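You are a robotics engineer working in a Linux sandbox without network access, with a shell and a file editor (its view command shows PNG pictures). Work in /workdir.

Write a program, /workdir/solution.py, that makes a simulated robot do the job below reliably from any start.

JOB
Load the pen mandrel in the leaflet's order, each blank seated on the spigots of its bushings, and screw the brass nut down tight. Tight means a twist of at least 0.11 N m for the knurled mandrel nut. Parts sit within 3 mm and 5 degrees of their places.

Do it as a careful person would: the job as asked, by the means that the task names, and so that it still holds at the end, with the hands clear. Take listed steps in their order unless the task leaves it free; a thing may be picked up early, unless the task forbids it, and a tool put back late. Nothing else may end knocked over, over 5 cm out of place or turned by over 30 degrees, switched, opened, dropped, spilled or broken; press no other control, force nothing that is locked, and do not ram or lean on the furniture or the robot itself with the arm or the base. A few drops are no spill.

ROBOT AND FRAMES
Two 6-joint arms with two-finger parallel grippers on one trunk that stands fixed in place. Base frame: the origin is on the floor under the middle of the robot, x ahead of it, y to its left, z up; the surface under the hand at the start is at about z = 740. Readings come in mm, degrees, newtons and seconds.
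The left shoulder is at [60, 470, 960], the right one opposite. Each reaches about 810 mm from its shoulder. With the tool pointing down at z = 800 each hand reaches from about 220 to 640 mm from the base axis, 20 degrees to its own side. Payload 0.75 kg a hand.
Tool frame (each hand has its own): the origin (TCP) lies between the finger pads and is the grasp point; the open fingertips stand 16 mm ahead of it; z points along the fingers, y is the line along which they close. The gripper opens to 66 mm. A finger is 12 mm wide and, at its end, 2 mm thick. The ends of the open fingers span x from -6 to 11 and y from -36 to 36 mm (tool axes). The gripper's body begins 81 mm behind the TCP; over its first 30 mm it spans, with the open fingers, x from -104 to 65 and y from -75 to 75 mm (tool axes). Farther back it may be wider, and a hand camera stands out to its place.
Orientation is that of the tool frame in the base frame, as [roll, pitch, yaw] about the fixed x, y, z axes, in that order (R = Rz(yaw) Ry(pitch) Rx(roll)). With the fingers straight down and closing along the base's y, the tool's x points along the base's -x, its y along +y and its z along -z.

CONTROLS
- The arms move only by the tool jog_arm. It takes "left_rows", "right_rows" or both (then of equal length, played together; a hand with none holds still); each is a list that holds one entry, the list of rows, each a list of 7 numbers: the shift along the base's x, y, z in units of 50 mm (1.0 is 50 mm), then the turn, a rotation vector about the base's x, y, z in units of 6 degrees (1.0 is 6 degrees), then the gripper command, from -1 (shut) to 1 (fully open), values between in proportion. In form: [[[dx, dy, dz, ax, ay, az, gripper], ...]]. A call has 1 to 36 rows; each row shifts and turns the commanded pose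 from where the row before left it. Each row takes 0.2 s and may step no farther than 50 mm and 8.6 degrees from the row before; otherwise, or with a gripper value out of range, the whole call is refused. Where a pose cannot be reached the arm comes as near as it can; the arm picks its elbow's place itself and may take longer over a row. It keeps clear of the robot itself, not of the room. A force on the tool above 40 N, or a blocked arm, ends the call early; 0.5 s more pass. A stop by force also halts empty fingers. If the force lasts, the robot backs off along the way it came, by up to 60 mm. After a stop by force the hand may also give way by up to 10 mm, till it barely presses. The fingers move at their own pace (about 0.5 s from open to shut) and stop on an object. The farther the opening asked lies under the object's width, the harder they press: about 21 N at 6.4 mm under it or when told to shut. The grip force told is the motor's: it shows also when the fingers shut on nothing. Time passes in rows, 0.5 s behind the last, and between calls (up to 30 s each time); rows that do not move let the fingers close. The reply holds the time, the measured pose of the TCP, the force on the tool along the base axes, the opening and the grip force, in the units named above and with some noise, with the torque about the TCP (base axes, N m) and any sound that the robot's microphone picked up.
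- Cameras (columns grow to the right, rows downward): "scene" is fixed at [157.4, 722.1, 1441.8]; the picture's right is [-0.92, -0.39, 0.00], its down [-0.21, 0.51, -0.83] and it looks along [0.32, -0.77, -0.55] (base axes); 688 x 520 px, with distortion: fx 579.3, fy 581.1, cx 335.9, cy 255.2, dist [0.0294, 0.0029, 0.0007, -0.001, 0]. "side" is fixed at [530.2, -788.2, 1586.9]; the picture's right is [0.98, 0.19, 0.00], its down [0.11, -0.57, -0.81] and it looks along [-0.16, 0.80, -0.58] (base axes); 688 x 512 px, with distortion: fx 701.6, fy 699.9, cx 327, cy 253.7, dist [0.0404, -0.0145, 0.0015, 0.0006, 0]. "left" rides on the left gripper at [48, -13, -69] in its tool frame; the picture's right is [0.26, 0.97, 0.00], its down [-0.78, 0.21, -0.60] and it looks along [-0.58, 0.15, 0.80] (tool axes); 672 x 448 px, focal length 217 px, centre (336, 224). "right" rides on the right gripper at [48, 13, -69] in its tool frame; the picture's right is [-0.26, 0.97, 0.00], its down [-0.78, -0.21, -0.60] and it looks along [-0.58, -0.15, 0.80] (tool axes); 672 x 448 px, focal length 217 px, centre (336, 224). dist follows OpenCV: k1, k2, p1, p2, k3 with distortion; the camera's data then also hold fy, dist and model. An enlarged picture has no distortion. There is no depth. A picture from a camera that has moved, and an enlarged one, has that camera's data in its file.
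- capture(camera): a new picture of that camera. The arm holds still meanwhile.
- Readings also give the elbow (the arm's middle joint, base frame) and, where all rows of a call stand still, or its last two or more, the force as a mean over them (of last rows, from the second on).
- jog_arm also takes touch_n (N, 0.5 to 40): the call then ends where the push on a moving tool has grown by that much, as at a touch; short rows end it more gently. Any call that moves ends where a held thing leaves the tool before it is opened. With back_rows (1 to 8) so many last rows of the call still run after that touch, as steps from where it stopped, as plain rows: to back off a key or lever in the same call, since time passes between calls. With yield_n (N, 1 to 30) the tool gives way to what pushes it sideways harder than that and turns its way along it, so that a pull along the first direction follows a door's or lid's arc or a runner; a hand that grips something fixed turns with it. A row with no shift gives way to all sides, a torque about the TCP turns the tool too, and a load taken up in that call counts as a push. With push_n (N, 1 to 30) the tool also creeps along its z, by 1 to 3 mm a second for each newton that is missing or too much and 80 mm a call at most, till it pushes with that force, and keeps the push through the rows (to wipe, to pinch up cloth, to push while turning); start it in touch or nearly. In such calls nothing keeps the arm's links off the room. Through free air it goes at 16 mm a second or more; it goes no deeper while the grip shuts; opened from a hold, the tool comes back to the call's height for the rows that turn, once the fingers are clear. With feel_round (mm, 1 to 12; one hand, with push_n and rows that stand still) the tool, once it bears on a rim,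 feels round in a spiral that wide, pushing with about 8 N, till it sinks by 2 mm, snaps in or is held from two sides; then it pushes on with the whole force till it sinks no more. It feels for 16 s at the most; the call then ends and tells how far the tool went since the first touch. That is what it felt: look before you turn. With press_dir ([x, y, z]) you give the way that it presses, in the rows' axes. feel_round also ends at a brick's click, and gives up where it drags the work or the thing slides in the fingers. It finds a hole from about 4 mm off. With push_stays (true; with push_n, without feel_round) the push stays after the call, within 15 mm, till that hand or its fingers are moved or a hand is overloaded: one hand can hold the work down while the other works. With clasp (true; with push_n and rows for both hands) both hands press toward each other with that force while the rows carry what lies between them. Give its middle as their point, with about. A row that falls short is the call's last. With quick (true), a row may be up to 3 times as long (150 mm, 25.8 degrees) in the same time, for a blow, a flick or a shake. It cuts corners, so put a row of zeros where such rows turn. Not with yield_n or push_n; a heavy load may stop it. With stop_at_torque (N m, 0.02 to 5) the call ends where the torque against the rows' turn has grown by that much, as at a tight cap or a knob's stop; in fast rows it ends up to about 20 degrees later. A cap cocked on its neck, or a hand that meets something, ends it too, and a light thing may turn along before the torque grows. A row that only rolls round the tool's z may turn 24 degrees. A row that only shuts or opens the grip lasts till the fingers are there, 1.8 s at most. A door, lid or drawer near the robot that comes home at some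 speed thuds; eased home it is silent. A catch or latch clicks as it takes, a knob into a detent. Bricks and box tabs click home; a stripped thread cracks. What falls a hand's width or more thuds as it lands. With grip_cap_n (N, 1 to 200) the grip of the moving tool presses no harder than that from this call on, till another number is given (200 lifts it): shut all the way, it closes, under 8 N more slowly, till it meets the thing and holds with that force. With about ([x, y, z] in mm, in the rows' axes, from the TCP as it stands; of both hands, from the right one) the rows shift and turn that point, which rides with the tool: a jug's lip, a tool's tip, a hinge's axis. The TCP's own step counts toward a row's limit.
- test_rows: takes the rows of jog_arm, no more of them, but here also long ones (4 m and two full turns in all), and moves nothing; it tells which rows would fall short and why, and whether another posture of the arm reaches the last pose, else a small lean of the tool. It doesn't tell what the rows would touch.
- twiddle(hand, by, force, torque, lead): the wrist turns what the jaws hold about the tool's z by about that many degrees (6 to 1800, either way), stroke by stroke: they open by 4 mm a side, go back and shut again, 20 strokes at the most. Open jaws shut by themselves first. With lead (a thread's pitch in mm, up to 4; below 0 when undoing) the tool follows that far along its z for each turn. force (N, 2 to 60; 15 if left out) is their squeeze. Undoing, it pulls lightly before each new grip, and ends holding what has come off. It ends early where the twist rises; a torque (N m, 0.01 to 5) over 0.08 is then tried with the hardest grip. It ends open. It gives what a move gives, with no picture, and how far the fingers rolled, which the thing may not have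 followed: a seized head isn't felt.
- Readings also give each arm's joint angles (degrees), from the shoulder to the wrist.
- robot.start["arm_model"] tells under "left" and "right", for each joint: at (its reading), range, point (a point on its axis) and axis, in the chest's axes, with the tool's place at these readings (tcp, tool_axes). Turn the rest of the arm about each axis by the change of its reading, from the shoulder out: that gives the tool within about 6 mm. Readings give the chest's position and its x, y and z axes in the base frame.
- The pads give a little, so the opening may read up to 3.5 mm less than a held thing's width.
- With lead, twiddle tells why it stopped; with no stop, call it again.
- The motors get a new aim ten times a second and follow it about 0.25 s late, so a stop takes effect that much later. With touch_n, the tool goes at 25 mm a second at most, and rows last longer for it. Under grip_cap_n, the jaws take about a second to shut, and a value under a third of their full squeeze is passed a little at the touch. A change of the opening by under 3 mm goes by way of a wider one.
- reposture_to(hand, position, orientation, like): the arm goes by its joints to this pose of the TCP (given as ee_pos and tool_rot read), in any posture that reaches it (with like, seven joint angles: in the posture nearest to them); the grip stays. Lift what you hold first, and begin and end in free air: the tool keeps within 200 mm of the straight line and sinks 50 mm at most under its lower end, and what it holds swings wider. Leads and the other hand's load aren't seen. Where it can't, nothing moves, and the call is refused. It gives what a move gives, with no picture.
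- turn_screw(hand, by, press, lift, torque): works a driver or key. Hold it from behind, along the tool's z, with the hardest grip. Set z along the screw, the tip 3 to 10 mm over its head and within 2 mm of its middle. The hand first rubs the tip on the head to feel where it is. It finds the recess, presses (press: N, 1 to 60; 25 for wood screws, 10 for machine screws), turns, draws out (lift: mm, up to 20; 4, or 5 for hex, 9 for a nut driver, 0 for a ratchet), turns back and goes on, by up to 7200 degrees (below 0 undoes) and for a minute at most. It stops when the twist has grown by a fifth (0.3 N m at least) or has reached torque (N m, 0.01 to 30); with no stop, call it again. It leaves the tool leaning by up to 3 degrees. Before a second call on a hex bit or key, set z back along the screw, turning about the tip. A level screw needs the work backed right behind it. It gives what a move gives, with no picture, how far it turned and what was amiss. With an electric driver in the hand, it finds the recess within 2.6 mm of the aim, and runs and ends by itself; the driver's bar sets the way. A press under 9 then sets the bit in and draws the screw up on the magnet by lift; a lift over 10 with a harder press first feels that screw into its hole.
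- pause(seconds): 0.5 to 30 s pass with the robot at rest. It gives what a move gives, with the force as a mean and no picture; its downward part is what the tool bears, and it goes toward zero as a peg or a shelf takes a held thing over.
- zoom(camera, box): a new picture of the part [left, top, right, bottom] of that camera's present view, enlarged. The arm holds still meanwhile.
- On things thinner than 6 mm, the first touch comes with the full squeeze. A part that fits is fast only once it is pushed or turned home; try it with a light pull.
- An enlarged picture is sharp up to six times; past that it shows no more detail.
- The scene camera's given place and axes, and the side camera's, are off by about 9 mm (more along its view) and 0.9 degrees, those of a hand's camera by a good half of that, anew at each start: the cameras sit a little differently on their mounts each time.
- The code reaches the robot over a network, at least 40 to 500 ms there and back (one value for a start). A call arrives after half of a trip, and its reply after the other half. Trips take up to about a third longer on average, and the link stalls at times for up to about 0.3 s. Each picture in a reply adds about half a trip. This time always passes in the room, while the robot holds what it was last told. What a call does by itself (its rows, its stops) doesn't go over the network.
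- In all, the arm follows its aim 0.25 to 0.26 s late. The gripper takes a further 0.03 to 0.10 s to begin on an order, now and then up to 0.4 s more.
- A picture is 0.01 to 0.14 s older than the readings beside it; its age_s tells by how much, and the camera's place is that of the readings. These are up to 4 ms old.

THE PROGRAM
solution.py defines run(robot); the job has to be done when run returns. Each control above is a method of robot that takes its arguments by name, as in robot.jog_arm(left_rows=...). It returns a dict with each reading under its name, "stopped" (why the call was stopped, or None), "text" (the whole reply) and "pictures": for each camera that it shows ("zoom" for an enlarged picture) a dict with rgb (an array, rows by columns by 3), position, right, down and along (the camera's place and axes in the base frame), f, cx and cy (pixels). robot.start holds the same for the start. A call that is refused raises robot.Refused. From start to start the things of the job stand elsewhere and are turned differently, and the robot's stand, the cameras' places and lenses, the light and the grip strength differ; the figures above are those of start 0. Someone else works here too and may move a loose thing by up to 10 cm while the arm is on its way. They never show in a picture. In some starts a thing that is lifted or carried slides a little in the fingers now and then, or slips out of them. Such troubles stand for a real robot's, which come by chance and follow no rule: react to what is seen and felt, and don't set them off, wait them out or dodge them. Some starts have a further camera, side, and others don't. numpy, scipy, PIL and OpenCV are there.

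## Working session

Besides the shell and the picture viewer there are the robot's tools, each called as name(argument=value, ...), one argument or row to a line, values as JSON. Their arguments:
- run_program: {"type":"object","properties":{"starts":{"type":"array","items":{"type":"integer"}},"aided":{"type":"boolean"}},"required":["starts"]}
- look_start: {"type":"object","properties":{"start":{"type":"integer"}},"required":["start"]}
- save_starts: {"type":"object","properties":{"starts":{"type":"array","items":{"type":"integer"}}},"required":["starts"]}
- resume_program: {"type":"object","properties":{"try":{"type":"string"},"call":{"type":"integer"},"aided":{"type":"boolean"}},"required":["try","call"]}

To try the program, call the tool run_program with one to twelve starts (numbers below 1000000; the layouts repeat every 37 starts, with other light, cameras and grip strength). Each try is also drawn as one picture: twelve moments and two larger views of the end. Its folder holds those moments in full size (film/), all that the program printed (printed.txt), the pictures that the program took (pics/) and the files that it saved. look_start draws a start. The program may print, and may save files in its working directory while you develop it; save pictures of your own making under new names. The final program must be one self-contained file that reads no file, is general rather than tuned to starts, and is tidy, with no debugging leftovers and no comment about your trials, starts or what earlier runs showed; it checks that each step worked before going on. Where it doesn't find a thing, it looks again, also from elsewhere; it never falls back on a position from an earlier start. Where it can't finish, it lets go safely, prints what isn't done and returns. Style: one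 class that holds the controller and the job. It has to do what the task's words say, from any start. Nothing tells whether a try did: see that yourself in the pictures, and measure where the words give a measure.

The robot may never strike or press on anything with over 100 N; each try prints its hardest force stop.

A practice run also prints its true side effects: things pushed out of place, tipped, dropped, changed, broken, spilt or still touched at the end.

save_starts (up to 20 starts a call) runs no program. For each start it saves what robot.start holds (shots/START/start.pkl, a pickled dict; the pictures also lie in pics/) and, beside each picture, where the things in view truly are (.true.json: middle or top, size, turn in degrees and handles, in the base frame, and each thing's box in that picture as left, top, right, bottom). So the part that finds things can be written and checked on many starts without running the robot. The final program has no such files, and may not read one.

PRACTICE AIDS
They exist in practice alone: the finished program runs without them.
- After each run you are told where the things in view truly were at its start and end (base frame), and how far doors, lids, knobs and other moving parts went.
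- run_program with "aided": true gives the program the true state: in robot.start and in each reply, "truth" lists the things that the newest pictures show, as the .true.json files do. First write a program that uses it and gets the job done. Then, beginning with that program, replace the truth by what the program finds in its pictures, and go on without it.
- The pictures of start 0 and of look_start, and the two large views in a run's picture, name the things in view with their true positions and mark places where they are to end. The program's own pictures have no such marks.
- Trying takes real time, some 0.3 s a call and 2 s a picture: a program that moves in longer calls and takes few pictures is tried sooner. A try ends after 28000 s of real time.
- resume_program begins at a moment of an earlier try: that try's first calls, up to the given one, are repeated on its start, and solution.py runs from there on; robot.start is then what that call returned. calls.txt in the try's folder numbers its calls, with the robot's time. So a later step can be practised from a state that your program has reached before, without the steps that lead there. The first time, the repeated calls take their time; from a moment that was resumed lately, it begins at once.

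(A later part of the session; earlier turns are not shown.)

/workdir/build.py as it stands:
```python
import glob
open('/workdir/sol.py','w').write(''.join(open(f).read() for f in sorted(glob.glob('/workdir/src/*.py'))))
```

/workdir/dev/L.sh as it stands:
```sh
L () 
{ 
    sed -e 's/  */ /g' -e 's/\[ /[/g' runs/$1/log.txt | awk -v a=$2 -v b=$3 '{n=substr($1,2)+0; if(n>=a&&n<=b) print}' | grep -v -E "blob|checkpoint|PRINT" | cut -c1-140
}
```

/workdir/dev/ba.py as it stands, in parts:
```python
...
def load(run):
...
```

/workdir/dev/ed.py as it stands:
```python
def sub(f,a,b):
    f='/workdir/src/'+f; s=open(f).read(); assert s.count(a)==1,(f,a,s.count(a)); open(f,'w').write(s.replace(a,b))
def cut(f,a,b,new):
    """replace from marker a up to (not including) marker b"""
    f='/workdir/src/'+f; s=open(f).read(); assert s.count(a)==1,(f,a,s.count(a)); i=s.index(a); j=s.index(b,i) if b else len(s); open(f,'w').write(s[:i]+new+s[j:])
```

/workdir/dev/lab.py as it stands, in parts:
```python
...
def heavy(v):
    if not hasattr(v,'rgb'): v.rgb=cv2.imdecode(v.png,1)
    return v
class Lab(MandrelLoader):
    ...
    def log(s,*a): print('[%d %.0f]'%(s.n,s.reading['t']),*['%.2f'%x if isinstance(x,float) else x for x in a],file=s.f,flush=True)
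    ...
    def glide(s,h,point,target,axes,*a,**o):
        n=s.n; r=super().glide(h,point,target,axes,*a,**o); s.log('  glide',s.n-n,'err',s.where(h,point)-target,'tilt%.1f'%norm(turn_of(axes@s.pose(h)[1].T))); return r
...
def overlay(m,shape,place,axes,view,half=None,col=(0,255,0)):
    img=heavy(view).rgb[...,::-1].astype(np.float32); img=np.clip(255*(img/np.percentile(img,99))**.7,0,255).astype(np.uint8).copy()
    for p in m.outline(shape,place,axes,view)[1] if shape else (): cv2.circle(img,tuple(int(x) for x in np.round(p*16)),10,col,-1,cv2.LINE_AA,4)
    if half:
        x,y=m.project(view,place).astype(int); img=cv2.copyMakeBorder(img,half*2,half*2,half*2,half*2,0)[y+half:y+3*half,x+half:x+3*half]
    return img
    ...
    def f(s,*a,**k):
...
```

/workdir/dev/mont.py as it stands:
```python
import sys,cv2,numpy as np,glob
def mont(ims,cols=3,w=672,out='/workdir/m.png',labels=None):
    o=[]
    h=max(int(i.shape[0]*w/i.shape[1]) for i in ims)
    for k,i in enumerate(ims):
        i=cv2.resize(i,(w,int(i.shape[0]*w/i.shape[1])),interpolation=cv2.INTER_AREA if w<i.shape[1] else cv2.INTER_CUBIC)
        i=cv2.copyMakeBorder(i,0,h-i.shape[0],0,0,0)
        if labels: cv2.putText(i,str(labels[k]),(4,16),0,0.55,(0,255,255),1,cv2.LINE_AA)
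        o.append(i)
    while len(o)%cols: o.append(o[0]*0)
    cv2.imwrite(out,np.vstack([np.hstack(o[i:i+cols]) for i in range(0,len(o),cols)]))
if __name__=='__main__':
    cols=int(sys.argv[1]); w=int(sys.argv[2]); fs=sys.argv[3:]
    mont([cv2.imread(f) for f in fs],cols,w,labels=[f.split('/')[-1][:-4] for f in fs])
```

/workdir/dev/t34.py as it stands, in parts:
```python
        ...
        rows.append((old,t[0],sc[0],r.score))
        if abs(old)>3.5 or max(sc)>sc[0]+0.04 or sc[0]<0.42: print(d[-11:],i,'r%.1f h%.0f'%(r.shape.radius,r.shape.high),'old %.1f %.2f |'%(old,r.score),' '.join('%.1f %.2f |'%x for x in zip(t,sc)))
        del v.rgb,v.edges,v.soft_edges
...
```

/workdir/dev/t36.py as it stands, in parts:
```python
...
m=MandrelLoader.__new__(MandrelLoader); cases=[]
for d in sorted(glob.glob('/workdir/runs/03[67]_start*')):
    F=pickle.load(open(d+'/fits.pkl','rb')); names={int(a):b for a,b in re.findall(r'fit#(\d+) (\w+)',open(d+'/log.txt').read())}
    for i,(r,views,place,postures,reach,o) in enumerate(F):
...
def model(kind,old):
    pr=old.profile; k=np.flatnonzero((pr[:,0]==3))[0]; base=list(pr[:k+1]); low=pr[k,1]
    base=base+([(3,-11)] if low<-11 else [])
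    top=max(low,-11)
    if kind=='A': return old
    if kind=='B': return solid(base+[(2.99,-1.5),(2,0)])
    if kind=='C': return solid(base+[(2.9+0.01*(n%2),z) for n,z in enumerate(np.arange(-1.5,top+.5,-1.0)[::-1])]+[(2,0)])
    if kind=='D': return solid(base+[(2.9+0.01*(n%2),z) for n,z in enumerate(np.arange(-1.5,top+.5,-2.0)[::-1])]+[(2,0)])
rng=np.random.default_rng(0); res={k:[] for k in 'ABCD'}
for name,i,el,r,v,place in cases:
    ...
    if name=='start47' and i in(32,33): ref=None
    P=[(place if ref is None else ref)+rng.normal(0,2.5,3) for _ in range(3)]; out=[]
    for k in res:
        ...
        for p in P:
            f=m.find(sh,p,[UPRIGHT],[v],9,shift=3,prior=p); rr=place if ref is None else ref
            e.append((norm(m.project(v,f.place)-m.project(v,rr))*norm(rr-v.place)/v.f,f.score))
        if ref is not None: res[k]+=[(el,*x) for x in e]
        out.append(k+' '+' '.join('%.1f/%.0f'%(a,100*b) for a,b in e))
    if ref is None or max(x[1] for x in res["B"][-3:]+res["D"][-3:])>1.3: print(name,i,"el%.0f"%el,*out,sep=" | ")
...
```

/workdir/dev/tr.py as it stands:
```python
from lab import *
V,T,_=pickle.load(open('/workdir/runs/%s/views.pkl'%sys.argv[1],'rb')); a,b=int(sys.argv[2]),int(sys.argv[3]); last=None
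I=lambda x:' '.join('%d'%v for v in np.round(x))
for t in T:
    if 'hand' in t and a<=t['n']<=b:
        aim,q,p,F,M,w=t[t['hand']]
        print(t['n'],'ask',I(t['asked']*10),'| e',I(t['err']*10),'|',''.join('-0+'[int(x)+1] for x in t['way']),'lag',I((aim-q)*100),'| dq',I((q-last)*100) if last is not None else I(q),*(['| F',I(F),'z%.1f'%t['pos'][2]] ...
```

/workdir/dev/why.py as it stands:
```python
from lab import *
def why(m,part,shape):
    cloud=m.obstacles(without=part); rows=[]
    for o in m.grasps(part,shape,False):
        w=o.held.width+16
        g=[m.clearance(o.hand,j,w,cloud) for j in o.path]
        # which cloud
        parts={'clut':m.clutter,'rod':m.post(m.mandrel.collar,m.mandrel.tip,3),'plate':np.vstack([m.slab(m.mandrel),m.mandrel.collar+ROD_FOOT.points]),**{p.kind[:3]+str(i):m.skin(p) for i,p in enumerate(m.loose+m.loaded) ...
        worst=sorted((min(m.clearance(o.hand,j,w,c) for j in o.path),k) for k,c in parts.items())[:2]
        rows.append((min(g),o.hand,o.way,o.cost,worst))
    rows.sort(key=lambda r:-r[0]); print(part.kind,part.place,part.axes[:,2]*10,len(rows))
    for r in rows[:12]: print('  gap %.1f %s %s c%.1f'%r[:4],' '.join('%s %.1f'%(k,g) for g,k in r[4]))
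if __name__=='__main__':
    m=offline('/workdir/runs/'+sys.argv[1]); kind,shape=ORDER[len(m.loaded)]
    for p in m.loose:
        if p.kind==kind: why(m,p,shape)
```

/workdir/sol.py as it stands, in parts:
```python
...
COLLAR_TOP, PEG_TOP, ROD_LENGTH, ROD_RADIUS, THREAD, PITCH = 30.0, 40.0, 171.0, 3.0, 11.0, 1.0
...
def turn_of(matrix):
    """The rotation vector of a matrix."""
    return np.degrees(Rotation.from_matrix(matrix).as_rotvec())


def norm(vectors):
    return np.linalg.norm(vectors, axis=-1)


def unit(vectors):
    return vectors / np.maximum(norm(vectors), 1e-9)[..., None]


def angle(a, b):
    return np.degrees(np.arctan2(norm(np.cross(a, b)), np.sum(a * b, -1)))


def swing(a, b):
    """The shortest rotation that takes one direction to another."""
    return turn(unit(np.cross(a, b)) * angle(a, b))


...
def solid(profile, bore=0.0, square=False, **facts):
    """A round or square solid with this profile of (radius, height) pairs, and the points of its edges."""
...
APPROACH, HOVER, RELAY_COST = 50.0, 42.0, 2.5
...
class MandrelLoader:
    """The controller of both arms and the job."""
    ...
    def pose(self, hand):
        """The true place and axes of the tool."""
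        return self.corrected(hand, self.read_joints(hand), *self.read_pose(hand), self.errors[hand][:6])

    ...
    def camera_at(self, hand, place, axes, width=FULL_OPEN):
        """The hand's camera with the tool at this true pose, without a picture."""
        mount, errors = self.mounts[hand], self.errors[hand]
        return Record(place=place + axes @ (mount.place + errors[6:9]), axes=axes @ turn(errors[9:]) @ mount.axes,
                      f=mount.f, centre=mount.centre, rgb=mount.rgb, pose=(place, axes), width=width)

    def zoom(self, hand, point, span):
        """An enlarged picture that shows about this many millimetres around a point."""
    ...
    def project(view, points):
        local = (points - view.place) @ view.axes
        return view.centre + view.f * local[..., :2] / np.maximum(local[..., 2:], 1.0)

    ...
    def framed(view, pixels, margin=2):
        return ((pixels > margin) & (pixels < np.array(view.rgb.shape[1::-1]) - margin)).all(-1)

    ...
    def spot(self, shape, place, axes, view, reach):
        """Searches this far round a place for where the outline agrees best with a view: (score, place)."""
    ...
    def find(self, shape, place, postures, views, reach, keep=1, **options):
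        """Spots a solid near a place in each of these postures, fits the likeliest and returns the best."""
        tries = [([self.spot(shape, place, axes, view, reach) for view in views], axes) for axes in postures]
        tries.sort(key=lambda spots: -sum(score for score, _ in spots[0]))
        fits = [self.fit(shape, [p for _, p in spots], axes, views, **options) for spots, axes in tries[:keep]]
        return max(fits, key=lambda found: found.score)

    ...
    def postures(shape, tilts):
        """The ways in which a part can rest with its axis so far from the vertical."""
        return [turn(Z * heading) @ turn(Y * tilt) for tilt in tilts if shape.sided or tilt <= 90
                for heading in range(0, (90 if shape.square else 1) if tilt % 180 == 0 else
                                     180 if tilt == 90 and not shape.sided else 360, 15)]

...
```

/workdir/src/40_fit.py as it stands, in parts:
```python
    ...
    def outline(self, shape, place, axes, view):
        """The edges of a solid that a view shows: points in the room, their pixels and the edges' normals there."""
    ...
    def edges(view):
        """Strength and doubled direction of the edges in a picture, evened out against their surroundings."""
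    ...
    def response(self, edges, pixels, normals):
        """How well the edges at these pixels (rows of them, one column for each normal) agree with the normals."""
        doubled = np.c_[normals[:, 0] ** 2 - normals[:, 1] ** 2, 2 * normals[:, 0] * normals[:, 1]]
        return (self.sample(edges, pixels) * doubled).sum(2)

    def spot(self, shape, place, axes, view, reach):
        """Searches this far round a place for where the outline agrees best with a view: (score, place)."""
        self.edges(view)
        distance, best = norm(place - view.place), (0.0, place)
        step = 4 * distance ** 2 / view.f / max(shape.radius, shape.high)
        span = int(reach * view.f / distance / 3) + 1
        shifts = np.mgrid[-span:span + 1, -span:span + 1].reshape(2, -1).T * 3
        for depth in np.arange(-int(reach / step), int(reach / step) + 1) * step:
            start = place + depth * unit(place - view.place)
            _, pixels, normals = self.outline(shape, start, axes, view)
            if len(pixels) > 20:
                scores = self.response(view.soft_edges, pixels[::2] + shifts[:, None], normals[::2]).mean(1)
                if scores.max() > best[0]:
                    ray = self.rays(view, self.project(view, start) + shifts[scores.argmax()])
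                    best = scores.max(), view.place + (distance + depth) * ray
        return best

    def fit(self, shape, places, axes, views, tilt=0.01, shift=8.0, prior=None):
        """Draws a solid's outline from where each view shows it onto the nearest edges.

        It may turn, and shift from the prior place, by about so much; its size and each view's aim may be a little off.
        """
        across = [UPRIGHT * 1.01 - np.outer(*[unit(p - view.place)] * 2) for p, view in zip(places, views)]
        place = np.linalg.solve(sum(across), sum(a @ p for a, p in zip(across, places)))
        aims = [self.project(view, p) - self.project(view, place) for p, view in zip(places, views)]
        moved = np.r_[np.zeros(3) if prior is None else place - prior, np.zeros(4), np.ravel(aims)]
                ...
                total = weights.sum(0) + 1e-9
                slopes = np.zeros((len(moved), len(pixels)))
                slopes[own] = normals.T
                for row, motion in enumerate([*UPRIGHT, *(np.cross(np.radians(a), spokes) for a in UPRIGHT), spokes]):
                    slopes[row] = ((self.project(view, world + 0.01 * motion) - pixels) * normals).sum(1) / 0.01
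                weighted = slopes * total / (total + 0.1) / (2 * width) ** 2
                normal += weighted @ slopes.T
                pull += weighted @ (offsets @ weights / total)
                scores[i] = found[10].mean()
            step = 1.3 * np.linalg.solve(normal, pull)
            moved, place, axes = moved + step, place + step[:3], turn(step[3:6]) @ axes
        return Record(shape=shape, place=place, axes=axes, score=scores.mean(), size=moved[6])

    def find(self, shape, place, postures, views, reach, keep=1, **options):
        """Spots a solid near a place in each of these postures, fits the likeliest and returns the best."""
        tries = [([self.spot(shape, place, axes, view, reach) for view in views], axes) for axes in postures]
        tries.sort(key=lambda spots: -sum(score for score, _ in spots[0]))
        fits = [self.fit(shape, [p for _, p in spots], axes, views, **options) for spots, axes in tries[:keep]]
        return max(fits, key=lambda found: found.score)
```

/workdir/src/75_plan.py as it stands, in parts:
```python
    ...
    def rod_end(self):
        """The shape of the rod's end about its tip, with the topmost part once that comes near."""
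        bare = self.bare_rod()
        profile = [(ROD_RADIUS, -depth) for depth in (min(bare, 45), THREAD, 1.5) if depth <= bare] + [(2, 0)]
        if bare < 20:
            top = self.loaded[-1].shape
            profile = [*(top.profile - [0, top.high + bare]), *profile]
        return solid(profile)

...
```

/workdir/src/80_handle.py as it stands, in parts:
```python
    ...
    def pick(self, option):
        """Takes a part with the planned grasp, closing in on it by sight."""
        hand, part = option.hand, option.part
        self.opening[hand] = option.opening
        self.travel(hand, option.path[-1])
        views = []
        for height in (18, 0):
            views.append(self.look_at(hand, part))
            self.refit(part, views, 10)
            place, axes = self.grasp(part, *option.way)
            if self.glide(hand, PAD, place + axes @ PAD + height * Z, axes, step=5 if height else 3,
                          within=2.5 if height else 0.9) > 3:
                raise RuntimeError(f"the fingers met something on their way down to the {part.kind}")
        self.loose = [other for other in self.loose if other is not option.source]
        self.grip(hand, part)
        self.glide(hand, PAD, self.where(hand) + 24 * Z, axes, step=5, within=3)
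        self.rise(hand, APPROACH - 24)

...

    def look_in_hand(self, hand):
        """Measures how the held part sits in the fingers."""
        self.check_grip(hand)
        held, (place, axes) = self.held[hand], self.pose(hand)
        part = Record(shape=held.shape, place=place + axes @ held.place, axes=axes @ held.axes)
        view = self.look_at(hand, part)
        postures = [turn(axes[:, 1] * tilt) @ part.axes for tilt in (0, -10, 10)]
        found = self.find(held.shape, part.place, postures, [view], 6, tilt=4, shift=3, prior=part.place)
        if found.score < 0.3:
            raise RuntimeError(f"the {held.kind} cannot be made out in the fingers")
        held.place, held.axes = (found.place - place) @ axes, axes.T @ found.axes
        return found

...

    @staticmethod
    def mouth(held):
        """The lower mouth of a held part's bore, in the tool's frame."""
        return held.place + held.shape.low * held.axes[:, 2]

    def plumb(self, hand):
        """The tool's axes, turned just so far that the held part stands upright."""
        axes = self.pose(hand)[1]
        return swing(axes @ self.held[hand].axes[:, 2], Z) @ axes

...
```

```bash
cd /workdir/dev; python3 - <<'E'
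s=open('t36.py').read()
s=s.replace("f=m.find(sh,p,[UPRIGHT],[v],9,shift=3,prior=p);","near=m.spot(sh,p,UPRIGHT,v,9)[1]; fs=[m.fit(sh,[near+Z*dz],UPRIGHT,[v],shift=3,prior=p) for dz in np.arange(-12,12.1,2)]; f=max(fs,key=lambda f:f.score*m.framed(v,m.project(v,f.place),10)-0.01*norm(f.place-p));")
s=s.replace("for k in 'ABCD'","for k in 'BD'").replace("for _ in range(3)]; out","for _ in range(3)]; out")
open('t37.py','w').write(s)
E
time python3 t37.py | cut -c1-170 | head -30
```

```text
start37 | 24 | el16 | B 4.8/49 0.0/69 4.9/49 | D 0.0/71 0.0/71 0.0/71
start41 | 13 | el-3 | B 1.0/61 6.9/54 1.0/62 | D 2.2/33 0.6/40 1.1/27
start43 | 25 | el56 | B 1.5/67 1.5/67 1.5/67 | D 1.5/53 1.5/53 1.5/53
start47 | 32 | el18 | B 5.7/65 5.7/64 5.7/66 | D 5.7/67 5.7/68 5.7/67
start47 | 33 | el-2 | B 2.9/84 2.9/84 2.9/84 | D 1.8/43 2.9/65 2.9/65
start53 | 18 | el24 | B 0.0/64 0.0/64 0.0/75 | D 4.9/51 0.0/65 4.9/52
start71 | 11 | el9 | B 0.1/61 0.1/76 0.1/76 | D 3.3/46 3.0/36 0.1/66
start71 | 32 | el6 | B 0.1/73 0.1/85 0.1/73 | D 4.3/58 0.1/80 0.1/80
start71 | 39 | el4 | B 7.1/37 0.1/81 0.1/81 | D 7.0/25 0.1/73 0.1/73
B low 78 err [  8.  27. 485.] >1.3: 4 sc [51. 76. 82.]
B high 129 err [  5.  75. 107.] >1.3: 3 sc [58. 69. 76.]
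D low 78 err [  9.  76. 469.] >1.3: 7 sc [34. 68. 71.]
D high 129 err [  6.  75. 107.] >1.3: 3 sc [45. 54. 60.]
real	2m4.543s
user	2m3.535s
sys	0m2.257s
```

```bash
cd /workdir/dev; cat > t38.py <<'E'
exec(open('t36.py').read().split('rng=')[0])
from mont import mont
rng=np.random.default_rng(1); ims=[];labs=[]
for name,i,el,r,v,place in cases:
    if (name,i) not in(('start37',24),('start41',13),('start71',39)): continue
    heavy(v); sh=model('B',r.shape); n=0
    for _ in range(25):
        p=r.place+rng.normal(0,2.5,3)
        near=m.spot(sh,p,UPRIGHT,v,9)[1]; fs=[m.fit(sh,[near+Z*dz],UPRIGHT,[v],shift=3,prior=p) for dz in np.arange(-12,12.1,2)]; f=max(fs,key=lambda f:f.score*m.framed(v,m.project(v,f.place),10)-0.01*norm(f.place-p))
        e=norm(m.project(v,f.place)-m.project(v,r.place))*norm(r.place-v.place)/v.f
        if e>1.5:
            n+=1; print(name,i,'p',p-r.place,'near',near-r.place,'f',f.place-r.place,'%.2f'%f.score)
            if n<3: ims.append(overlay(m,sh,f.place,f.axes,v)); labs.append(name)
mont(ims,3,448,labels=labs)
E
python3 t38.py | cut -c1-170 | head -30
```

```text
start37 24 p [-6.8 -4.7 -0.4] near [-2.3 -6.9  1. ] f [-0.2 -0.4 -3.1] 0.43
start37 24 p [-2.   1.8 -1.3] near [ 0.4  1.3 -2.5] f [ 0.7  1.9 -2.3] 0.49
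start37 24 p [ 0.6  3.1 -0.7] near [ 1.3  3.2 -2. ] f [ 0.9  2.5 -2.1] 0.49
start41 13 p [-0.3 -1.1  1.9] near [ 8.6 -2.5 -0.1] f [-0.2 -0.1  6.7] 0.54
start41 13 p [-0.   1.1  1.2] near [ 8.2 -2.5 -0.1] f [-0.2 -0.   6.7] 0.54
start41 13 p [-0.3  1.7  3. ] near [ 7.8 -2.5 -0.3] f [-0.2 -0.   6.7] 0.54
start41 13 p [ 0.4 -0.5  2.1] near [ 9.1 -2.7 -0.1] f [-0.1 -0.1  6.7] 0.54
start41 13 p [ 0.  -2.8 -2.7] near [ 9.2 -2.5 -0.1] f [-0.1 -0.1  6.7] 0.54
start71 39 p [-2.9  0.4 -5.3] near [-4.3 -7.6 -3.4] f [-2.7 -7.1  5.6] 0.26
start71 39 p [-4.2  2.1 -1.4] near [-3.8  5.6 -1.8] f [-3.3  5.2 -3.6] 0.33
start71 39 p [-1.9  0.2 -3.9] near [-1.3  5.6 -3.8] f [7.2 5.  6.2] 0.43
start71 39 p [-4.   2.8  0.4] near [-4.2  1.6  0.4] f [ 1.9 -0.4  7.7] 0.46
start71 39 p [-1.7 -0.1 -3.2] near [-0.9  5.6 -2.2] f [5.9 5.2 5.4] 0.43
```

View /workdir/m.png

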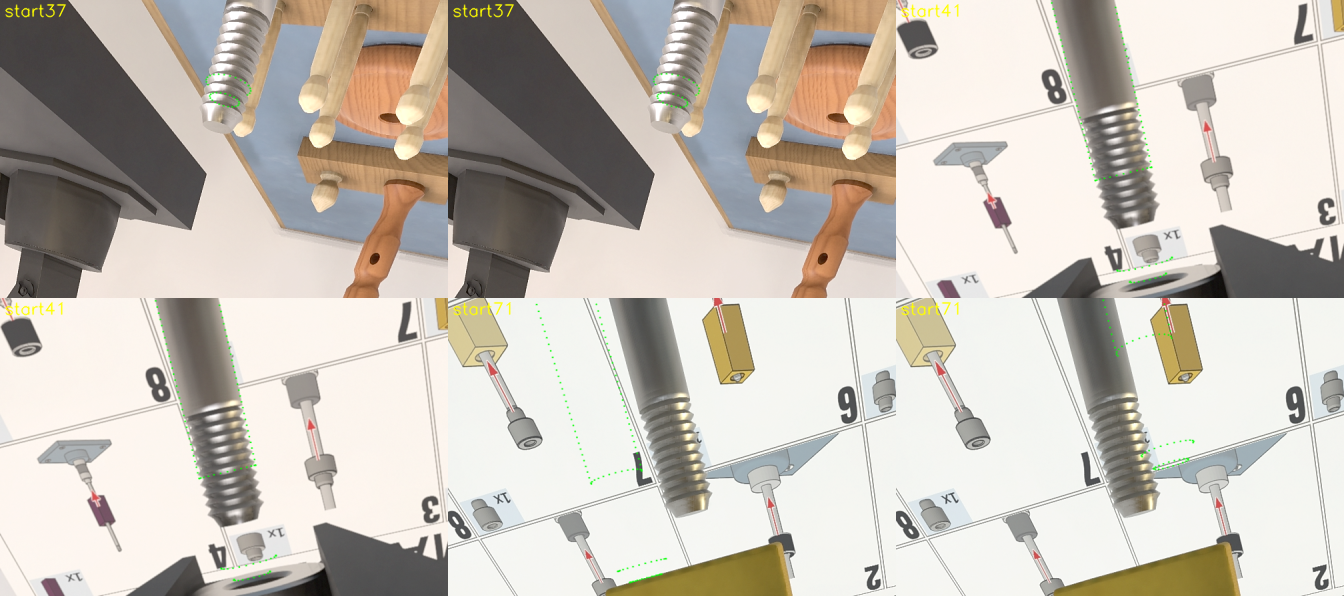

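```bash
cd /workdir/dev; python3 - <<'E'
from ed import *
cut('40_fit.py','    def spot(self','    def fit(self','''    def spots(self, shape, place, axes, view, reach, count):
        """Searches this far round a place for where the outline agrees best with a view: (score, place) pairs."""
        self.edges(view)
        distance, found = norm(place - view.place), [(0.0, place)]
        step = 4 * distance ** 2 / view.f / max(shape.radius, shape.high, 5)
        span = int(reach * view.f / distance / 3) + 1
        shifts = np.mgrid[-span:span + 1, -span:span + 1].reshape(2, -1).T * 3
        for depth in np.arange(-int(reach / step), int(reach / step) + 1) * step:
            start = place + depth * unit(place - view.place)
            _, pixels, normals = self.outline(shape, start, axes, view)
            if len(pixels) > 20:
                scores = self.response(view.soft_edges, pixels[::2] + shifts[:, None], normals[::2]).mean(1)
                peaks = scores == ndimage.maximum_filter(scores.reshape(2 * span + 1, -1), 5).ravel()
                rays = self.rays(view, self.project(view, start) + shifts[peaks])
                found += zip(scores[peaks], view.place + (distance + depth) * rays)
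        return sorted(found, key=lambda spot: -spot[0])[:count]

''')
cut('40_fit.py','    def find(self',None,'''    def find(self, shape, place, postures, views, reach, keep=1, peaks=1, **options):
        """Spots a solid near a place in each of these postures, fits the likeliest and returns the best.

        With a prior place, a fit counts for the less the farther it lies from there and from the first posture.
        """
        tries = [(spots, axes) for axes in postures
                 for spots in product(*(self.spots(shape, place, axes, view, reach, peaks) for view in views))]
        tries.sort(key=lambda entry: -sum(score for score, _ in entry[0]))
        fits = [self.fit(shape, [p for _, p in spots], axes, views, **options) for spots, axes in tries[:keep]]
        return max(fits, key=lambda found: found.score - 0.01 * ("prior" in options) * (
            norm(found.place - place) + 0.6 * angle(found.axes[:, 2], postures[0][:, 2])))

''')
E
cd ..; python3 build.py; cd dev; cat > t39.py <<'E'
exec(open('t36.py').read().split('rng=')[0])
def model(kind,old):
    pr=old.profile; k=np.flatnonzero((pr[:,0]==3))[0]; base=list(pr[:k+1]); low=pr[k,1]
    if kind[0]=='S' and k==0: base=[(3,max(low,-26))]
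    base=base+([(3,-11)] if low<-11 else [])
    return solid(base+[(2.9,-1.5),(2,0)])
rng=np.random.default_rng(0); K={'B8':8,'B20':20,'S20':20}; res={k:[] for k in K}
for name,i,el,r,v,place in cases:
    if name=='start47' and i in(32,33): continue
    heavy(v); ref=r.place.copy(); P=[ref+rng.normal(0,2.5,3) for _ in range(5 if el<30 else 1)]; out=[]
    for k in res:
        sh=model(k,r.shape); e=[]
        for p in P:
            f=m.find(sh,p,[UPRIGHT],[v],9,keep=K[k],peaks=K[k],shift=3,prior=p)
            e.append((norm(m.project(v,f.place)-m.project(v,ref))*norm(ref-v.place)/v.f,f.score))
        res[k]+=[(el,*x) for x in e]
        out+=[k+' %.1f/%.0f'%(a,100*b) for a,b in e if a>1.6]
    if out: print(name,i,'el%.0f'%el,*out,sep=' | ')
    del v.rgb,v.edges,v.soft_edges
for k,a in res.items():
    a=np.array(a)
    for nm,s in(('low',a[:,0]<30),('high',a[:,0]>=30)):
        b=a[s]; print(k,nm,len(b),'err',np.round(np.percentile(b[:,1],[50,90,97])*100),'>1.6:',(b[:,1]>1.6).sum(),'sc',np.round(100*np.percentile(b[:,2],[3,25,50])))
E
time python3 t39.py | cut -c1-170 | head -30
```

```text
start56 | 25 | el26 | B8 12.4/96 | B8 12.4/96 | B20 12.4/96 | B20 12.4/96
start51 | 40 | el67 | S20 4.3/66
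B8 low 130 err [  7.  28. 103.] >1.6: 2 sc [63. 76. 83.]
B8 high 43 err [  6.  72. 102.] >1.6: 0 sc [59. 69. 77.]
B20 low 130 err [  7.  28. 103.] >1.6: 2 sc [63. 76. 83.]
B20 high 43 err [  6.  72. 102.] >1.6: 0 sc [59. 69. 77.]
S20 low 130 err [  7.  28. 103.] >1.6: 0 sc [63. 77. 85.]
S20 high 43 err [  6.  73. 135.] >1.6: 1 sc [59. 68. 72.]
real	2m17.607s
user	2m19.378s
sys	0m1.210s
```

```bash
cd /workdir/dev; python3 - <<'E'
from ed import *
sub('40_fit.py','scores[i] = found[10].mean()','scores[i] = found[10].mean() * self.framed(view, self.project(view, place))')
sub('75_plan.py','''        profile = [(ROD_RADIUS, -depth) for depth in (min(bare, 45), THREAD, 1.5) if depth <= bare] + [(2, 0)]
''','''        profile = [(ROD_RADIUS, -depth) for depth in (min(bare, 45), THREAD) if depth <= bare] + [(2.9, -1.5), (2, 0)]
''')
cut('80_handle.py','        views = []\n        self.see_tip(hand, views)','    @staticmethod\n    def mouth','''        sightings = []
        self.see_tip(hand, sightings)
        ray = unit(self.camera_at(hand, *self.pose(hand)).place - mandrel.tip - HOVER * Z * 0.7)
        gap = np.clip(5 + (held.shape.radius + 3) * ray[2] / norm(ray[:2]), 7, HOVER - 12)
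        self.glide(hand, self.mouth(held), mandrel.tip + gap * Z, self.plumb(hand), step=4, within=1.2)
        self.see_tip(hand, sightings)
        if not sightings:
            raise RuntimeError("the rod's tip cannot be made out")
        self.look_in_hand(hand)
        return stance

    def see_tip(self, hand, sightings):
        """Adds a picture of the rod's tip to these sightings if it shows the tip, and measures that from all of them."""
        shape, tip = self.rod_end(), self.mandrel.tip
        view = self.zoom(hand, tip - 7 * Z, 30)
        found = self.find(shape, tip, [UPRIGHT], [view], 9, keep=8, peaks=8, shift=3, prior=tip)
        if found.score > 0.4 and norm(found.place - tip) < (5 if sightings else 11):
            sightings.append((found.place, view))
            places, views = zip(*sightings)
            self.mandrel.tip = self.fit(shape, places, UPRIGHT, views, shift=3, prior=tip).place

''')
sub('80_handle.py','found = self.find(held.shape, part.place, postures, [view], 6, tilt=4, shift=3, prior=part.place)',
 'found = self.find(held.shape, part.place, postures, [view], 6, keep=7, peaks=2, tilt=4, shift=3, prior=part.place)')
E
cd ..; python3 build.py; cd dev; cat > t40.py <<'E'
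from lab import *
import glob,re
m=MandrelLoader.__new__(MandrelLoader); rows=[]
for d in sorted(glob.glob('/workdir/runs/03[67]_start*')):
    F=pickle.load(open(d+'/fits.pkl','rb')); names={int(a):b for a,b in re.findall(r'fit#(\d+) (\w+)',open(d+'/log.txt').read())}
    for i,(r,views,place,postures,reach,o) in enumerate(F):
        if names[i]!='look_in_hand': continue
        v=heavy(views[0]); f=m.find(r.shape,place,postures,[v],reach,keep=7,peaks=2,**o)
        tl=lambda f:turn_of(swing(postures[0][:,2],f.axes[:,2]))@v.pose[1][:,1]
        rows.append((tl(r),tl(f),r.score,f.score))
        if abs(tl(f))>3.5 or abs(tl(f)-tl(r))>2 or norm(f.place-r.place)>1 or f.score<.45: print(d[-11:],i,'r%.1f h%.0f'%(r.shape.radius,r.shape.high),'old %.1f %.2f | new %.1f %.2f'%(tl(r),r.score,tl(f),f.score),(f.place-place)@v.pose[1])
        del v.rgb,v.edges,v.soft_edges
rows=np.array(rows); print(len(rows),np.percentile(np.abs(rows[:,1]),[50,90,99]),np.percentile(rows[:,3],[1,5,50])*100)
E
time python3 t40.py | cut -c1-170 | head -50
```

```text
036_start56 23 r7.8 h12 old 4.5 0.58 | new 4.6 0.58 [-1.4  0.4  1.9]
037_start44 30 r9.9 h22 old 10.8 0.66 | new 0.7 0.67 [ 0.2 -0.6 -0.7]
037_start44 34 r9.9 h22 old -0.7 0.63 | new -9.8 0.80 [ 0.9  0.5 -4.3]
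037_start45 23 r7.8 h12 old 0.6 0.41 | new 0.6 0.41 [-0.7 -0.1 -1.1]
037_start45 26 r7.8 h12 old 0.5 0.39 | new 0.8 0.40 [ 0.5 -0.   1.1]
037_start71 9 r7.8 h9 old 0.9 0.48 | new 6.0 0.90 [0.  0.3 0.2]
037_start71 12 r7.8 h9 old 0.5 0.47 | new 4.8 0.88 [ 0.8 -2.3  1. ]
037_start71 16 r9.9 h26 old 1.3 0.72 | new -1.8 0.97 [ 0.5  0.9 -0.2]
037_start71 37 r9.9 h22 old -0.8 0.54 | new -2.1 0.80 [ 3.8  1.3 -1.9]
037_start78 11 r7.8 h9 old 1.2 0.59 | new 4.3 0.61 [ 1.  -0.7  0.6]
037_start78 14 r7.8 h9 old 0.3 0.55 | new 3.2 0.63 [0.4 0.1 0.7]
240 [0.2 0.9 4.7] [46.1 51.  78.9]
real	1m20.411s
user	1m23.278s
sys	0m1.891s
```

```bash
cd /workdir/dev; cat > t41.py <<'E'
from lab import *
import glob,re
A=[]
for d in sorted(glob.glob('/workdir/runs/03[67]_start*')):
    V,T,_=pickle.load(open(d+'/views.pkl','rb')); out=[]
    for t in T:
        if 'hand' in t:
            F=norm(np.array(t[t['hand']][3])); A.append(F)
            if F>24: out.append('%d:%.0f'%(t['n'],F))
    print(d[-11:],*out[:16])
print(np.percentile(A,[50,90,99,99.9]))
E
python3 t41.py | cut -c1-170; . ./L.sh; cd ..; L 037_start44 480 512; cd dev; python3 tr.py 037_start44 496 510 F | cut -c1-160
```

```text
036_start37
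036_start39
036_start41
036_start42
036_start46
036_start56
037_start43
037_start44 481:26 482:26 483:28 484:29 485:32 486:33 487:32 488:31 489:33 490:27 491:26 492:28 493:29 494:29 495:27 496:28
037_start45
037_start47
037_start51
037_start53
037_start71
037_start78
037_start79
037_start93
[ 4.6  9.3 14.8 30.4]
[486 546] glide 16 err [0.1 2. 7.7] tilt9.2
[491 550] glide 5 err [-0.6 0.3 -2.8] tilt2.9
[499 556] glide 8 err [-0.8 0.4 3.8] tilt4.0
[504 560] glide 5 err [-0.5 0.2 -3.7] tilt4.1
[508 563] glide 4 err [-0.2 -0.3 3.4] tilt4.2
[510 565] SAYS jog_arm ['stopped in row 1 (right hand): the force on the tool passed its limit at 40 N (the readings are from after the stop
[510 565] TROUBLE in advance Runtime the right arm stopped: stopped in row 1 (right hand): the force on the tool passed its limit at 40 N (t
496 ask 7 -3 -20 | e -7 3 20 | 000--+ lag -21 -8 -23 -71 -24 90 | dq 43 33 84 56 32 -79 | F 18 22 -1 z873.4
497 ask 7 -3 -20 | e -7 3 18 | 00++-- lag -28 12 34 17 -6 -14 | dq 11 -20 63 97 -86 -41 | F 22 27 2 z873.2
498 ask 7 -3 -20 | e -7 6 20 | 00++-- lag -15 9 91 73 -83 -47 | dq -2 3 1 27 -1 -21 | F 21 25 2 z873.1
499 ask 7 -6 -20 | e -8 4 19 | 000--+ lag -18 11 20 -65 -40 38 | dq 2 -2 1 -21 -3 39 | F 19 24 0 z873.0
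500 ask 3 0 26 | e -3 -1 -27 | 000+-- lag -21 13 13 67 -36 -61 | dq 3 -3 7 1 -15 -1 | F 17 22 0 z872.9
501 ask 3 1 26 | e -3 1 -26 | 000+-- lag -17 12 16 81 -37 -79 | dq 0 2 -3 0 3 7 | F 17 22 -3 z872.9
502 ask 3 -1 26 | e -3 1 -25 | 000+-- lag -17 13 17 88 -43 -87 | dq 0 -1 -1 -2 1 2 | F 17 22 0 z873.0
503 ask 3 -1 26 | e -4 2 -26 | 000+-- lag -13 13 3 35 -46 -47 | dq -4 0 13 60 -3 -48 | F 20 24 0 z873.0
504 ask 4 -2 26 | e -5 2 -26 | 000+-- lag -12 12 4 55 -61 -70 | dq -1 1 -1 1 3 5 | F 16 20 0 z873.0
505 ask 5 -2 -20 | e -1 -1 19 | 000-00 lag -17 14 14 -5 -7 -23 | dq 5 -2 -9 -63 -3 8 | F 18 22 -1 z872.9
506 ask 1 1 -20 | e -3 -2 19 | 000-0+ lag -22 13 22 -3 -7 -27 | dq 5 0 -9 -50 0 93 | F 17 22 -1 z872.8
507 ask 3 2 -20 | e -3 -2 21 | 000-00 lag -18 15 19 -45 -4 17 | dq 1 -2 2 -1 -4 -5 | F 19 23 -2 z872.8
508 ask 3 2 -20 | e -2 -3 18 | 000-00 lag -21 15 21 -28 2 6 | dq 4 0 -2 -28 -6 9 | F 19 22 1 z872.6
509 ask 8 -11 29 | e -10 4 -28 | 0-0-0+ lag -27 -87 25 -12 10 1 | dq 10 -12 -4 -110 -8 116 | F 24 28 -5 z872.7
```

```bash
cd /workdir/dev; ls ../runs/037_start45/*.pkl | xargs -n1 basename | tr '\n' ' '; python3 why.py 037_start45/state_t523.pkl | cut -c1-150 | head -9; python3 why.py 037_start45/state_s1.pkl | cut -c1-150 | head -16; grep -E "PLAN|STOCK" ../runs/037_start45/log.txt | cut -c1-200; cat t30.py
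```

```text
fits.pkl state_p1.pkl state_p2.pkl state_p3.pkl state_p4.pkl state_p5.pkl state_p6.pkl state_s1.pkl state_s2.pkl state_s3.pkl state_s4.pkl state_t523.pkl state_t625.pkl state_t724.pkl state_t826.pkl views.pkl spacer [418.9 -25.7 753.2] [-0. -0. 10.] 223
  gap -1.9 left (300, 140, 0) c1.4 plate -1.9 pur5 0.2
  gap -3.0 right (0, 35, 0) c0.0 plate -3.0 end8 -3.0
  gap -3.0 left (255, 35, 0) c0.0 end8 -3.0 rod -3.0
  gap -3.0 left (255, 30, 0) c0.0 end8 -3.0 rod -3.0
  gap -3.0 left (0, 35, 0) c0.0 plate -3.0 end8 -3.0
  gap -3.0 left (255, 40, 0) c0.1 end8 -3.0 rod -3.0
  gap -3.0 left (105, -140, 0) c0.1 end8 -3.0 rod -3.0
  gap -3.0 right (15, 35, 0) c0.1 end8 -3.0 mid6 -3.0
spacer [347.6 -60.3 745.8] [ 0. -0. 10.] 278
  gap 3.4 right (0, 40, 0) c0.1 mid1 3.4 plate 3.8
  gap 3.4 right (0, -140, 0) c0.1 mid1 3.4 plate 3.8
  gap 3.4 left (0, -140, 0) c0.3 mid1 3.4 plate 3.8
  gap 3.4 left (0, 40, 0) c0.3 mid1 3.4 plate 3.8
  gap 3.4 right (0, 35, 0) c0.0 plate 3.4 yel3 8.6
  gap 3.4 left (0, 35, 0) c0.2 plate 3.4 yel3 8.6
  gap 2.6 left (180, -30, 0) c0.7 plate 2.6 yel3 7.3
  gap 2.6 right (180, -30, 0) c0.5 plate 2.6 yel3 7.3
  gap 1.7 left (0, 30, 0) c0.2 rod 1.7 plate 2.8
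  gap 1.7 right (0, 30, 0) c0.0 rod 1.7 plate 2.8
  gap 0.9 right (15, -140, 0) c0.1 plate 0.9 mid1 6.4
  gap 0.9 right (345, 40, 0) c0.1 plate 0.9 mid1 6.4
spacer [418.9 -25.7 753.2] [-0. -0. 10.] 223
  gap -1.8 left (240, 40, 0) c0.9 plate -1.8 rod -1.8
  gap -1.8 left (120, -140, 0) c0.9 plate -1.8 rod -1.8
[75 144] STOCK en[238  -6 746] mi[258 -65 751] sp[348 -60 746] ye[ 276 -119  760] nu[303  -7 746] en[ 356 -203  765] pu[ 503 -124  765] wa[ 266 -236  768] sp[419 -26 753]
[75 144] PLAN spacer right (0, 40, 0) 2.52  up1.0
[176 271] PLAN end bushing left (210, 35, 0) 0.55  up1.0
[254 356] PLAN purple blank right (0, 30, 0) 0.47  up1.0
[331 435] PLAN middle bushing right (120, 15, 0) 0.19  up1.0
[392 494] PLAN yellow blank right (90, 22, 0) 0.02  up1.0
[464 564] PLAN end bushing right (300, 15, 0) 0.57  up1.0
[625 850] STOCK nu[303  -7 747] wa[ 265 -236  768]
[724 1045] STOCK nu[302  -7 747] wa[ 265 -236  768]
[826 1260] STOCK nu[303  -7 746] wa[ 265 -236  768] sp[419 -26 753]
from lab import *
for st in ('036_start42/state_t207','036_start41/state_t786','036_start39/state_t535','036_start56/state_p3'):
    m=offline('/workdir/runs/%s.pkl'%st); V=pickle.load(open('/workdir/runs/%s/views.pkl'%st.split('/')[0],'rb'))[0][:18]
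    for v in V: v.layers=m.colours(heavy(v))
    top=m.table_top(V); m.off_table=m.ground(4*np.argwhere(~top[::4,::4])); print(st,'edge',(150+2*top.argmax(0))[60:421:40])
    if '56' in st: m.loose=[p for p in m.loose if p.kind!='middle bushing']; m.loaded.append(Record(shape=ORDER[3][1],place=m.seat(),axes=UPRIGHT))
    for k in range(4):
        t=time.time(); o=m.choose(); print('  ',o.part.kind,o.hand,o.way,'%.2f'%o.cost,o.spot and (o.spot.part.place,o.spot.part.axes[:,2]),'%.1fs'%(time.time()-t))
        if not o.spot: break
        m.loose=[p for p in m.loose if p is not o.source]+[o.spot.part]
```

```bash
cd /workdir; head -c 1500 alltruth.txt; ls runs/037_start45 | head -30; ls runs/037_start45/film | head -3
```

```text
--- 0
   black spacer [301.0, 75.0, 747.0] [15.0, 15.0, 14.0] 88.0 0 [740.0, 754.0]
   black spacer [330.0, 218.0, 747.0] [15.0, 15.0, 14.0] -20.0 0 [740.0, 754.0]
   end bushing [488.0, -27.0, 767.0] [16.0, 16.0, 18.0] -63.0 180 [758.0, 776.0]
   end bushing [579.0, 299.0, 749.0] [16.0, 16.0, 18.0] 101.0 0 [740.0, 758.0]
   knurled mandrel nut [266.0, -114.0, 748.0] [24.0, 24.0, 16.0] -91.0 0 [740.0, 756.0]
   left peg board [433.0, 270.0, 760.0] [60.0, 200.0, 40.0] -90.0 0 [740.0, 780.0]
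   middle bushing [421.0, 184.0, 747.0] [16.0, 16.0, 25.0] 139.0 90 [737.0, 757.0]
   nylon washer [403.0, -71.0, 768.0] [21.0, 21.0, 5.0] -63.0 0 [766.0, 771.0]
   purple pen blank [326.0, 130.0, 766.0] [20.0, 20.0, 52.0] 82.0 0 [740.0, 792.0]
   yellow pen blank [490.0, 199.0, 762.0] [20.0, 20.0, 44.0] 35.0 0 [740.0, 784.0]
--- 1
   black spacer [301.0, 58.0, 747.0] [15.0, 15.0, 14.0] 59.0 0 [740.0, 754.0]
   black spacer [476.0, -132.0, 747.0] [15.0, 15.0, 14.0] -61.0 0 [740.0, 754.0]
   end bushing [358.0, -211.0, 767.0] [16.0, 16.0, 18.0] -98.0 180 [758.0, 776.0]
   end bushing [511.0, 184.0, 749.0] [16.0, 16.0, 18.0] 122.0 0 [740.0, 758.0]
   knurled mandrel nut [488.0, -331.0, 748.0] [24.0, 24.0, 16.0] 3.0 0 [740.0, 756.0]
   left peg board [383.0, 120.0, 760.0] [60.0, 200.0, 40.0] -90.0 0 [740.0, 780.0]
   middle bushing [394.0, -64.0, 760.0] [16.0, 16.0, 25.0] -165.0 0 [748.0, 773.0]
   nylon washer [263.0, -197.0, 768.0] [21.0, 21.0, 5.0] -98.0 0 [766.0, 771.0]
   purple pen blankcalls.txt
film
film.png
fits.pkl
log.txt
pics
printed.txt
solution.py
state_p1.pkl
state_p2.pkl
state_p3.pkl
state_p4.pkl
state_p5.pkl
state_p6.pkl
state_s1.pkl
state_s2.pkl
state_s3.pkl
state_s4.pkl
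state_t523.pkl
state_t625.pkl
state_t724.pkl
state_t826.pkl
views.pkl
00_0s.png
01_40s.png
02_81s.png
```

```bash
cd /workdir; awk '{n=substr($1,2)+0; if(n>=600&&n<=700) print}' runs/037_start47/log.txt | sed 's/  */ /g' | grep -E "blob|STOCK" | cut -c1-170; awk '{n=substr($1,2)+0; if(n>=530&&n<=730) print}' runs/037_start45/log.txt | sed 's/  */ /g' | grep -E "blob|STOCK" | cut -c1-170
```

```text
[670 1251] blob yellow 0.68 [482. 180. 774.] yel 0.72 g-4 z1.0 yel 0.36 g14 z-0.0 nut 0.27 g10 z0.0 nut 0.25 g25 z-1.0
[670 1251] blob grey 0.67 [330. 256. 746.] spa 0.79 g1 z1.0 end 0.68 g-4 z-1.0 spa 0.50 g1 z0.0 was 0.30 g1 z1.0
[670 1251] blob grey 0.65 [466. -42. 774.] end 0.71 g-2 z-1.0 spa 0.61 g2 z1.0 mid 0.39 g-2 z1.0 end 0.40 g5 z1.0
[670 1251] blob grey 0.65 [348. -14. 754.] spa 0.38 g4 z0.4 mid 0.32 g-2 z-0.0 was 0.41 g-8 z0.4 mid 0.21 g-1 z0.4
[670 1251] blob yellow 0.60 [504. 46. 750.] nut 0.85 g-5 z1.0 nut 0.48 g-0 z-1.0 nut 0.40 g-7 z0.3 yel 0.21 g-2 z-0.1
[670 1251] blob grey 0.60 [370. -50. 770.] was 0.85 g9 z1.0 spa 0.31 g-2 z0.0 end 0.25 g-1 z-1.0 spa 0.23 g3 z1.0
[670 1251] blob grey 0.50 [ 566. -158. 746.] was 0.16 g-0 z1.0 spa 0.23 g-6 z0.0 end 0.16 g-4 z1.0 mid 0.16 g-6 z1.0
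[670 1251] blob grey 0.50 [ 554. -196. 746.] spa 0.27 g9 z0.1 end 0.17 g-2 z1.0 end 0.16 g2 z-1.0 spa 0.16 g3 z1.0
[695 1312] blob grey 0.48 [572. 252. 746.] end 0.21 g-1 z-1.0 spa 0.29 g8 z0.0 spa 0.22 g4 z1.0 end 0.19 g-4 z1.0
[695 1312] blob grey 0.47 [ 554. -260. 746.] end 0.19 g-3 z-1.0 end 0.16 g-1 z1.0 spa 0.16 g-3 z1.0 was 0.14 g1 z1.0
[695 1312] blob grey 0.47 [ 566. -108. 746.] spa 0.15 g2 z-0.2 end 0.10 g-3 z-0.0 spa 0.08 g-1 z1.0 end 0.08 g-2 z-1.0
[695 1312] blob grey 0.46 [230. 434. 746.] spa 0.32 g13 z0.0 spa 0.09 g1 z1.0 end 0.09 g-3 z-1.0 end 0.06 g-6 z1.0
[695 1312] blob grey 0.40 [ 548. -356. 762.] spa 0.18 g0 z0.1 was 0.16 g1 z1.0 mid 0.23 g10 z1.0 end 0.22 g17 z1.0
[695 1312] blob grey 0.39 [168. 382. 758.] end 0.28 g-2 z-0.1 mid 0.23 g-4 z-0.1 spa 0.21 g28 z-0.1 spa 0.09 g31 z1.0
[695 1312] blob grey 0.39 [252. 394. 746.] spa 0.30 g-5 z0.2 mid 0.16 g-7 z0.9 spa 0.08 g-5 z1.0 end 0.15 g-8 z-1.0
[695 1312] blob grey 0.39 [566. 2. 746.] spa 0.26 g4 z-0.2 end 0.16 g1 z0.0 mid 0.14 g2 z-0.1 spa 0.14 g-2 z1.0
[695 1312] STOCK ye[483 179 758] sp[330 253 748] en[466 -42 765] nu[507 45 743] wa[370 -54 769]
[595 776] blob yellow 0.70 [302. -6. 750.] nut 0.88 g-1 z1.0 nut 0.45 g4 z-1.0 nut 0.36 g-3 z-0.1 yel 0.24 g-6 z-0.0
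[595 776] blob grey 0.63 [ 266. -238. 762.] was 0.83 g8 z1.0 spa 0.25 g-4 z1.0 mid 0.18 g2 z0.0 end 0.20 g-9 z-1.0
[595 776] blob grey 0.57 [420. 432. 786.] spa 0.25 g15 z0.0 end 0.23 g40 z0.0 was 0.20 g38 z0.4 spa 0.17 g30 z0.4
[595 776] blob grey 0.54 [458. 326. 746.] mid 0.16 g-4 z-0.0 end 0.21 g19 z0.0 spa 0.21 g-11 z-0.0 was 0.26 g-23 z1.0
[595 776] blob grey 0.53 [380. 326. 746.] spa 0.22 g3 z-0.1 end 0.22 g6 z-0.0 mid 0.13 g-0 z1.0 spa 0.17 g9 z1.0
[625 850] blob grey 0.50 [ 548. -346. 746.] spa 0.34 g9 z0.0 spa 0.24 g4 z1.0 end 0.19 g-3 z1.0 end 0.15 g-1 z-0.9
[625 850] blob grey 0.49 [544. 210. 746.] was 0.18 g-2 z1.0 spa 0.32 g-8 z-0.0 end 0.26 g-6 z-0.0 end 0.18 g-5 z1.0
[625 850] blob grey 0.49 [ 548. -412. 746.] spa 0.18 g-0 z1.0 mid 0.14 g2 z1.0 mid 0.12 g2 z0.0 was 0.11 g1 z1.0
[625 850] blob grey 0.48 [228. 400. 746.] spa 0.27 g25 z0.1 end 0.24 g6 z0.0 mid 0.23 g8 z-0.0 end 0.11 g18 z-1.0
[625 850] blob grey 0.46 [570. 340. 746.] spa 0.37 g7 z-0.0 spa 0.20 g3 z1.0 was 0.18 g3 z1.0 end 0.18 g-5 z1.0
[625 850] blob grey 0.45 [ 540. -200. 746.] spa 0.28 g-7 z0.0 was 0.14 g-2 z1.0 end 0.14 g-5 z1.0 spa 0.15 g-7 z1.0
[625 850] blob grey 0.42 [422. -28. 746.] mid 0.21 g-3 z0.1 was 0.17 g10 z1.0 spa 0.46 g-12 z1.0 end 0.39 g-11 z-1.0
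[625 850] blob grey 0.42 [ 538. -158. 746.] end 0.08 g-3 z-1.0 spa 0.06 g-3 z1.0 spa 0.09 g7 z0.1 end 0.07 g10 z0.0
[625 850] STOCK nu[303 -7 747] wa[ 265 -236 768]
[697 990] blob yellow 0.70 [302. -8. 750.] nut 0.82 g-2 z1.0 nut 0.44 g1 z-1.0 nut 0.31 g-2 z0.2 yel 0.20 g-6 z0.1
[697 990] blob grey 0.64 [ 268. -234. 766.] was 0.80 g7 z1.0 spa 0.30 g-7 z1.0 spa 0.32 g-21 z-0.0 end 0.19 g-10 z-0.0
[697 990] blob grey 0.58 [420. 432. 766.] end 0.18 g2 z-0.9 end 0.19 g3 z1.0 spa 0.27 g25 z0.0 spa 0.20 g4 z1.0
[697 990] blob grey 0.54 [458. 326. 746.] spa 0.31 g6 z0.0 spa 0.23 g4 z1.0 end 0.23 g14 z0.0 mid 0.17 g11 z-0.0
[697 990] blob grey 0.54 [380. 326. 746.] spa 0.17 g-1 z1.0 spa 0.24 g10 z0.0 end 0.17 g-4 z-1.0 end 0.17 g4 z0.1
[724 1045] blob grey 0.52 [ 540. -200. 746.] spa 0.35 g6 z-0.1 end 0.22 g-2 z-1.0 spa 0.22 g5 z1.0 end 0.14 g2 z1.0
[724 1045] blob grey 0.51 [230. 412. 750.] spa 0.41 g48 z0.1 mid 0.29 g1 z-0.0 end 0.31 g5 z-0.1 end 0.12 g-1 z-1.0
[724 1045] blob grey 0.50 [ 548. -346. 746.] spa 0.35 g6 z0.0 end 0.17 g2 z1.0 mid 0.19 g-3 z1.0 end 0.18 g-4 z-0.9
[724 1045] blob grey 0.49 [544. 210. 746.] spa 0.28 g3 z0.1 end 0.24 g-3 z-0.9 mid 0.19 g-2 z1.0 spa 0.22 g5 z1.0
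[724 1045] blob grey 0.49 [ 548. -414. 746.] was 0.15 g-2 z0.9 mid 0.15 g5 z1.0 end 0.16 g20 z-0.0 end 0.15 g13 z1.0
[724 1045] blob grey 0.48 [570. 340. 746.] spa 0.32 g2 z0.0 spa 0.21 g1 z1.0 end 0.18 g-3 z-1.0 end 0.14 g-1 z1.0
[724 1045] blob grey 0.42 [ 538. -150. 746.] end 0.08 g1 z-1.0 mid 0.05 g-3 z1.0 spa 0.12 g15 z0.1 end 0.10 g10 z0.1
[724 1045] blob grey 0.42 [540. -44. 746.] spa 0.17 g-4 z-0.1 mid 0.13 g-3 z0.0 spa 0.20 g6 z0.9 end 0.17 g5 z-1.0
[724 1045] STOCK nu[302 -7 747] wa[ 265 -236 768]
```

```bash
cd /workdir/dev; cat > t42.py <<'E'
from lab import *
from mont import mont
m=MandrelLoader.__new__(MandrelLoader); ims=[]
for run,xy in(('037_start47',(348,-14)),('037_start45',(421,-27))):
    V,T,I=pickle.load(open('/workdir/runs/%s/views.pkl'%run,'rb'))
    for b,vs in [x for x in I if norm(x[0].place[:2]-xy)<8][-(1 if '47' in run else 2):]:
        for v in vs: ims.append(overlay(m,None,None,None,v)); print(run,b.place,v.call,v.hand,v.place)
mont(ims,3,400)
E
python3 t42.py
```

```text
037_start47 [348. -14. 754.] 655 right [ 307.6 -177.5 1087.9]
037_start47 [348. -14. 754.] 660 left [ 395.9  234.7 1090.7]
037_start45 [422. -28. 746.] 607 right [ 297.4  -60.2 1076. ]
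037_start45 [422. -28. 746.] 625 left [ 281.4  168.4 1097.7]
037_start45 [420. -26. 754.] 808 right [ 404.9 -229.9 1079.1]
037_start45 [420. -26. 754.] 826 left [ 314.4   64.5 1075.9]
```

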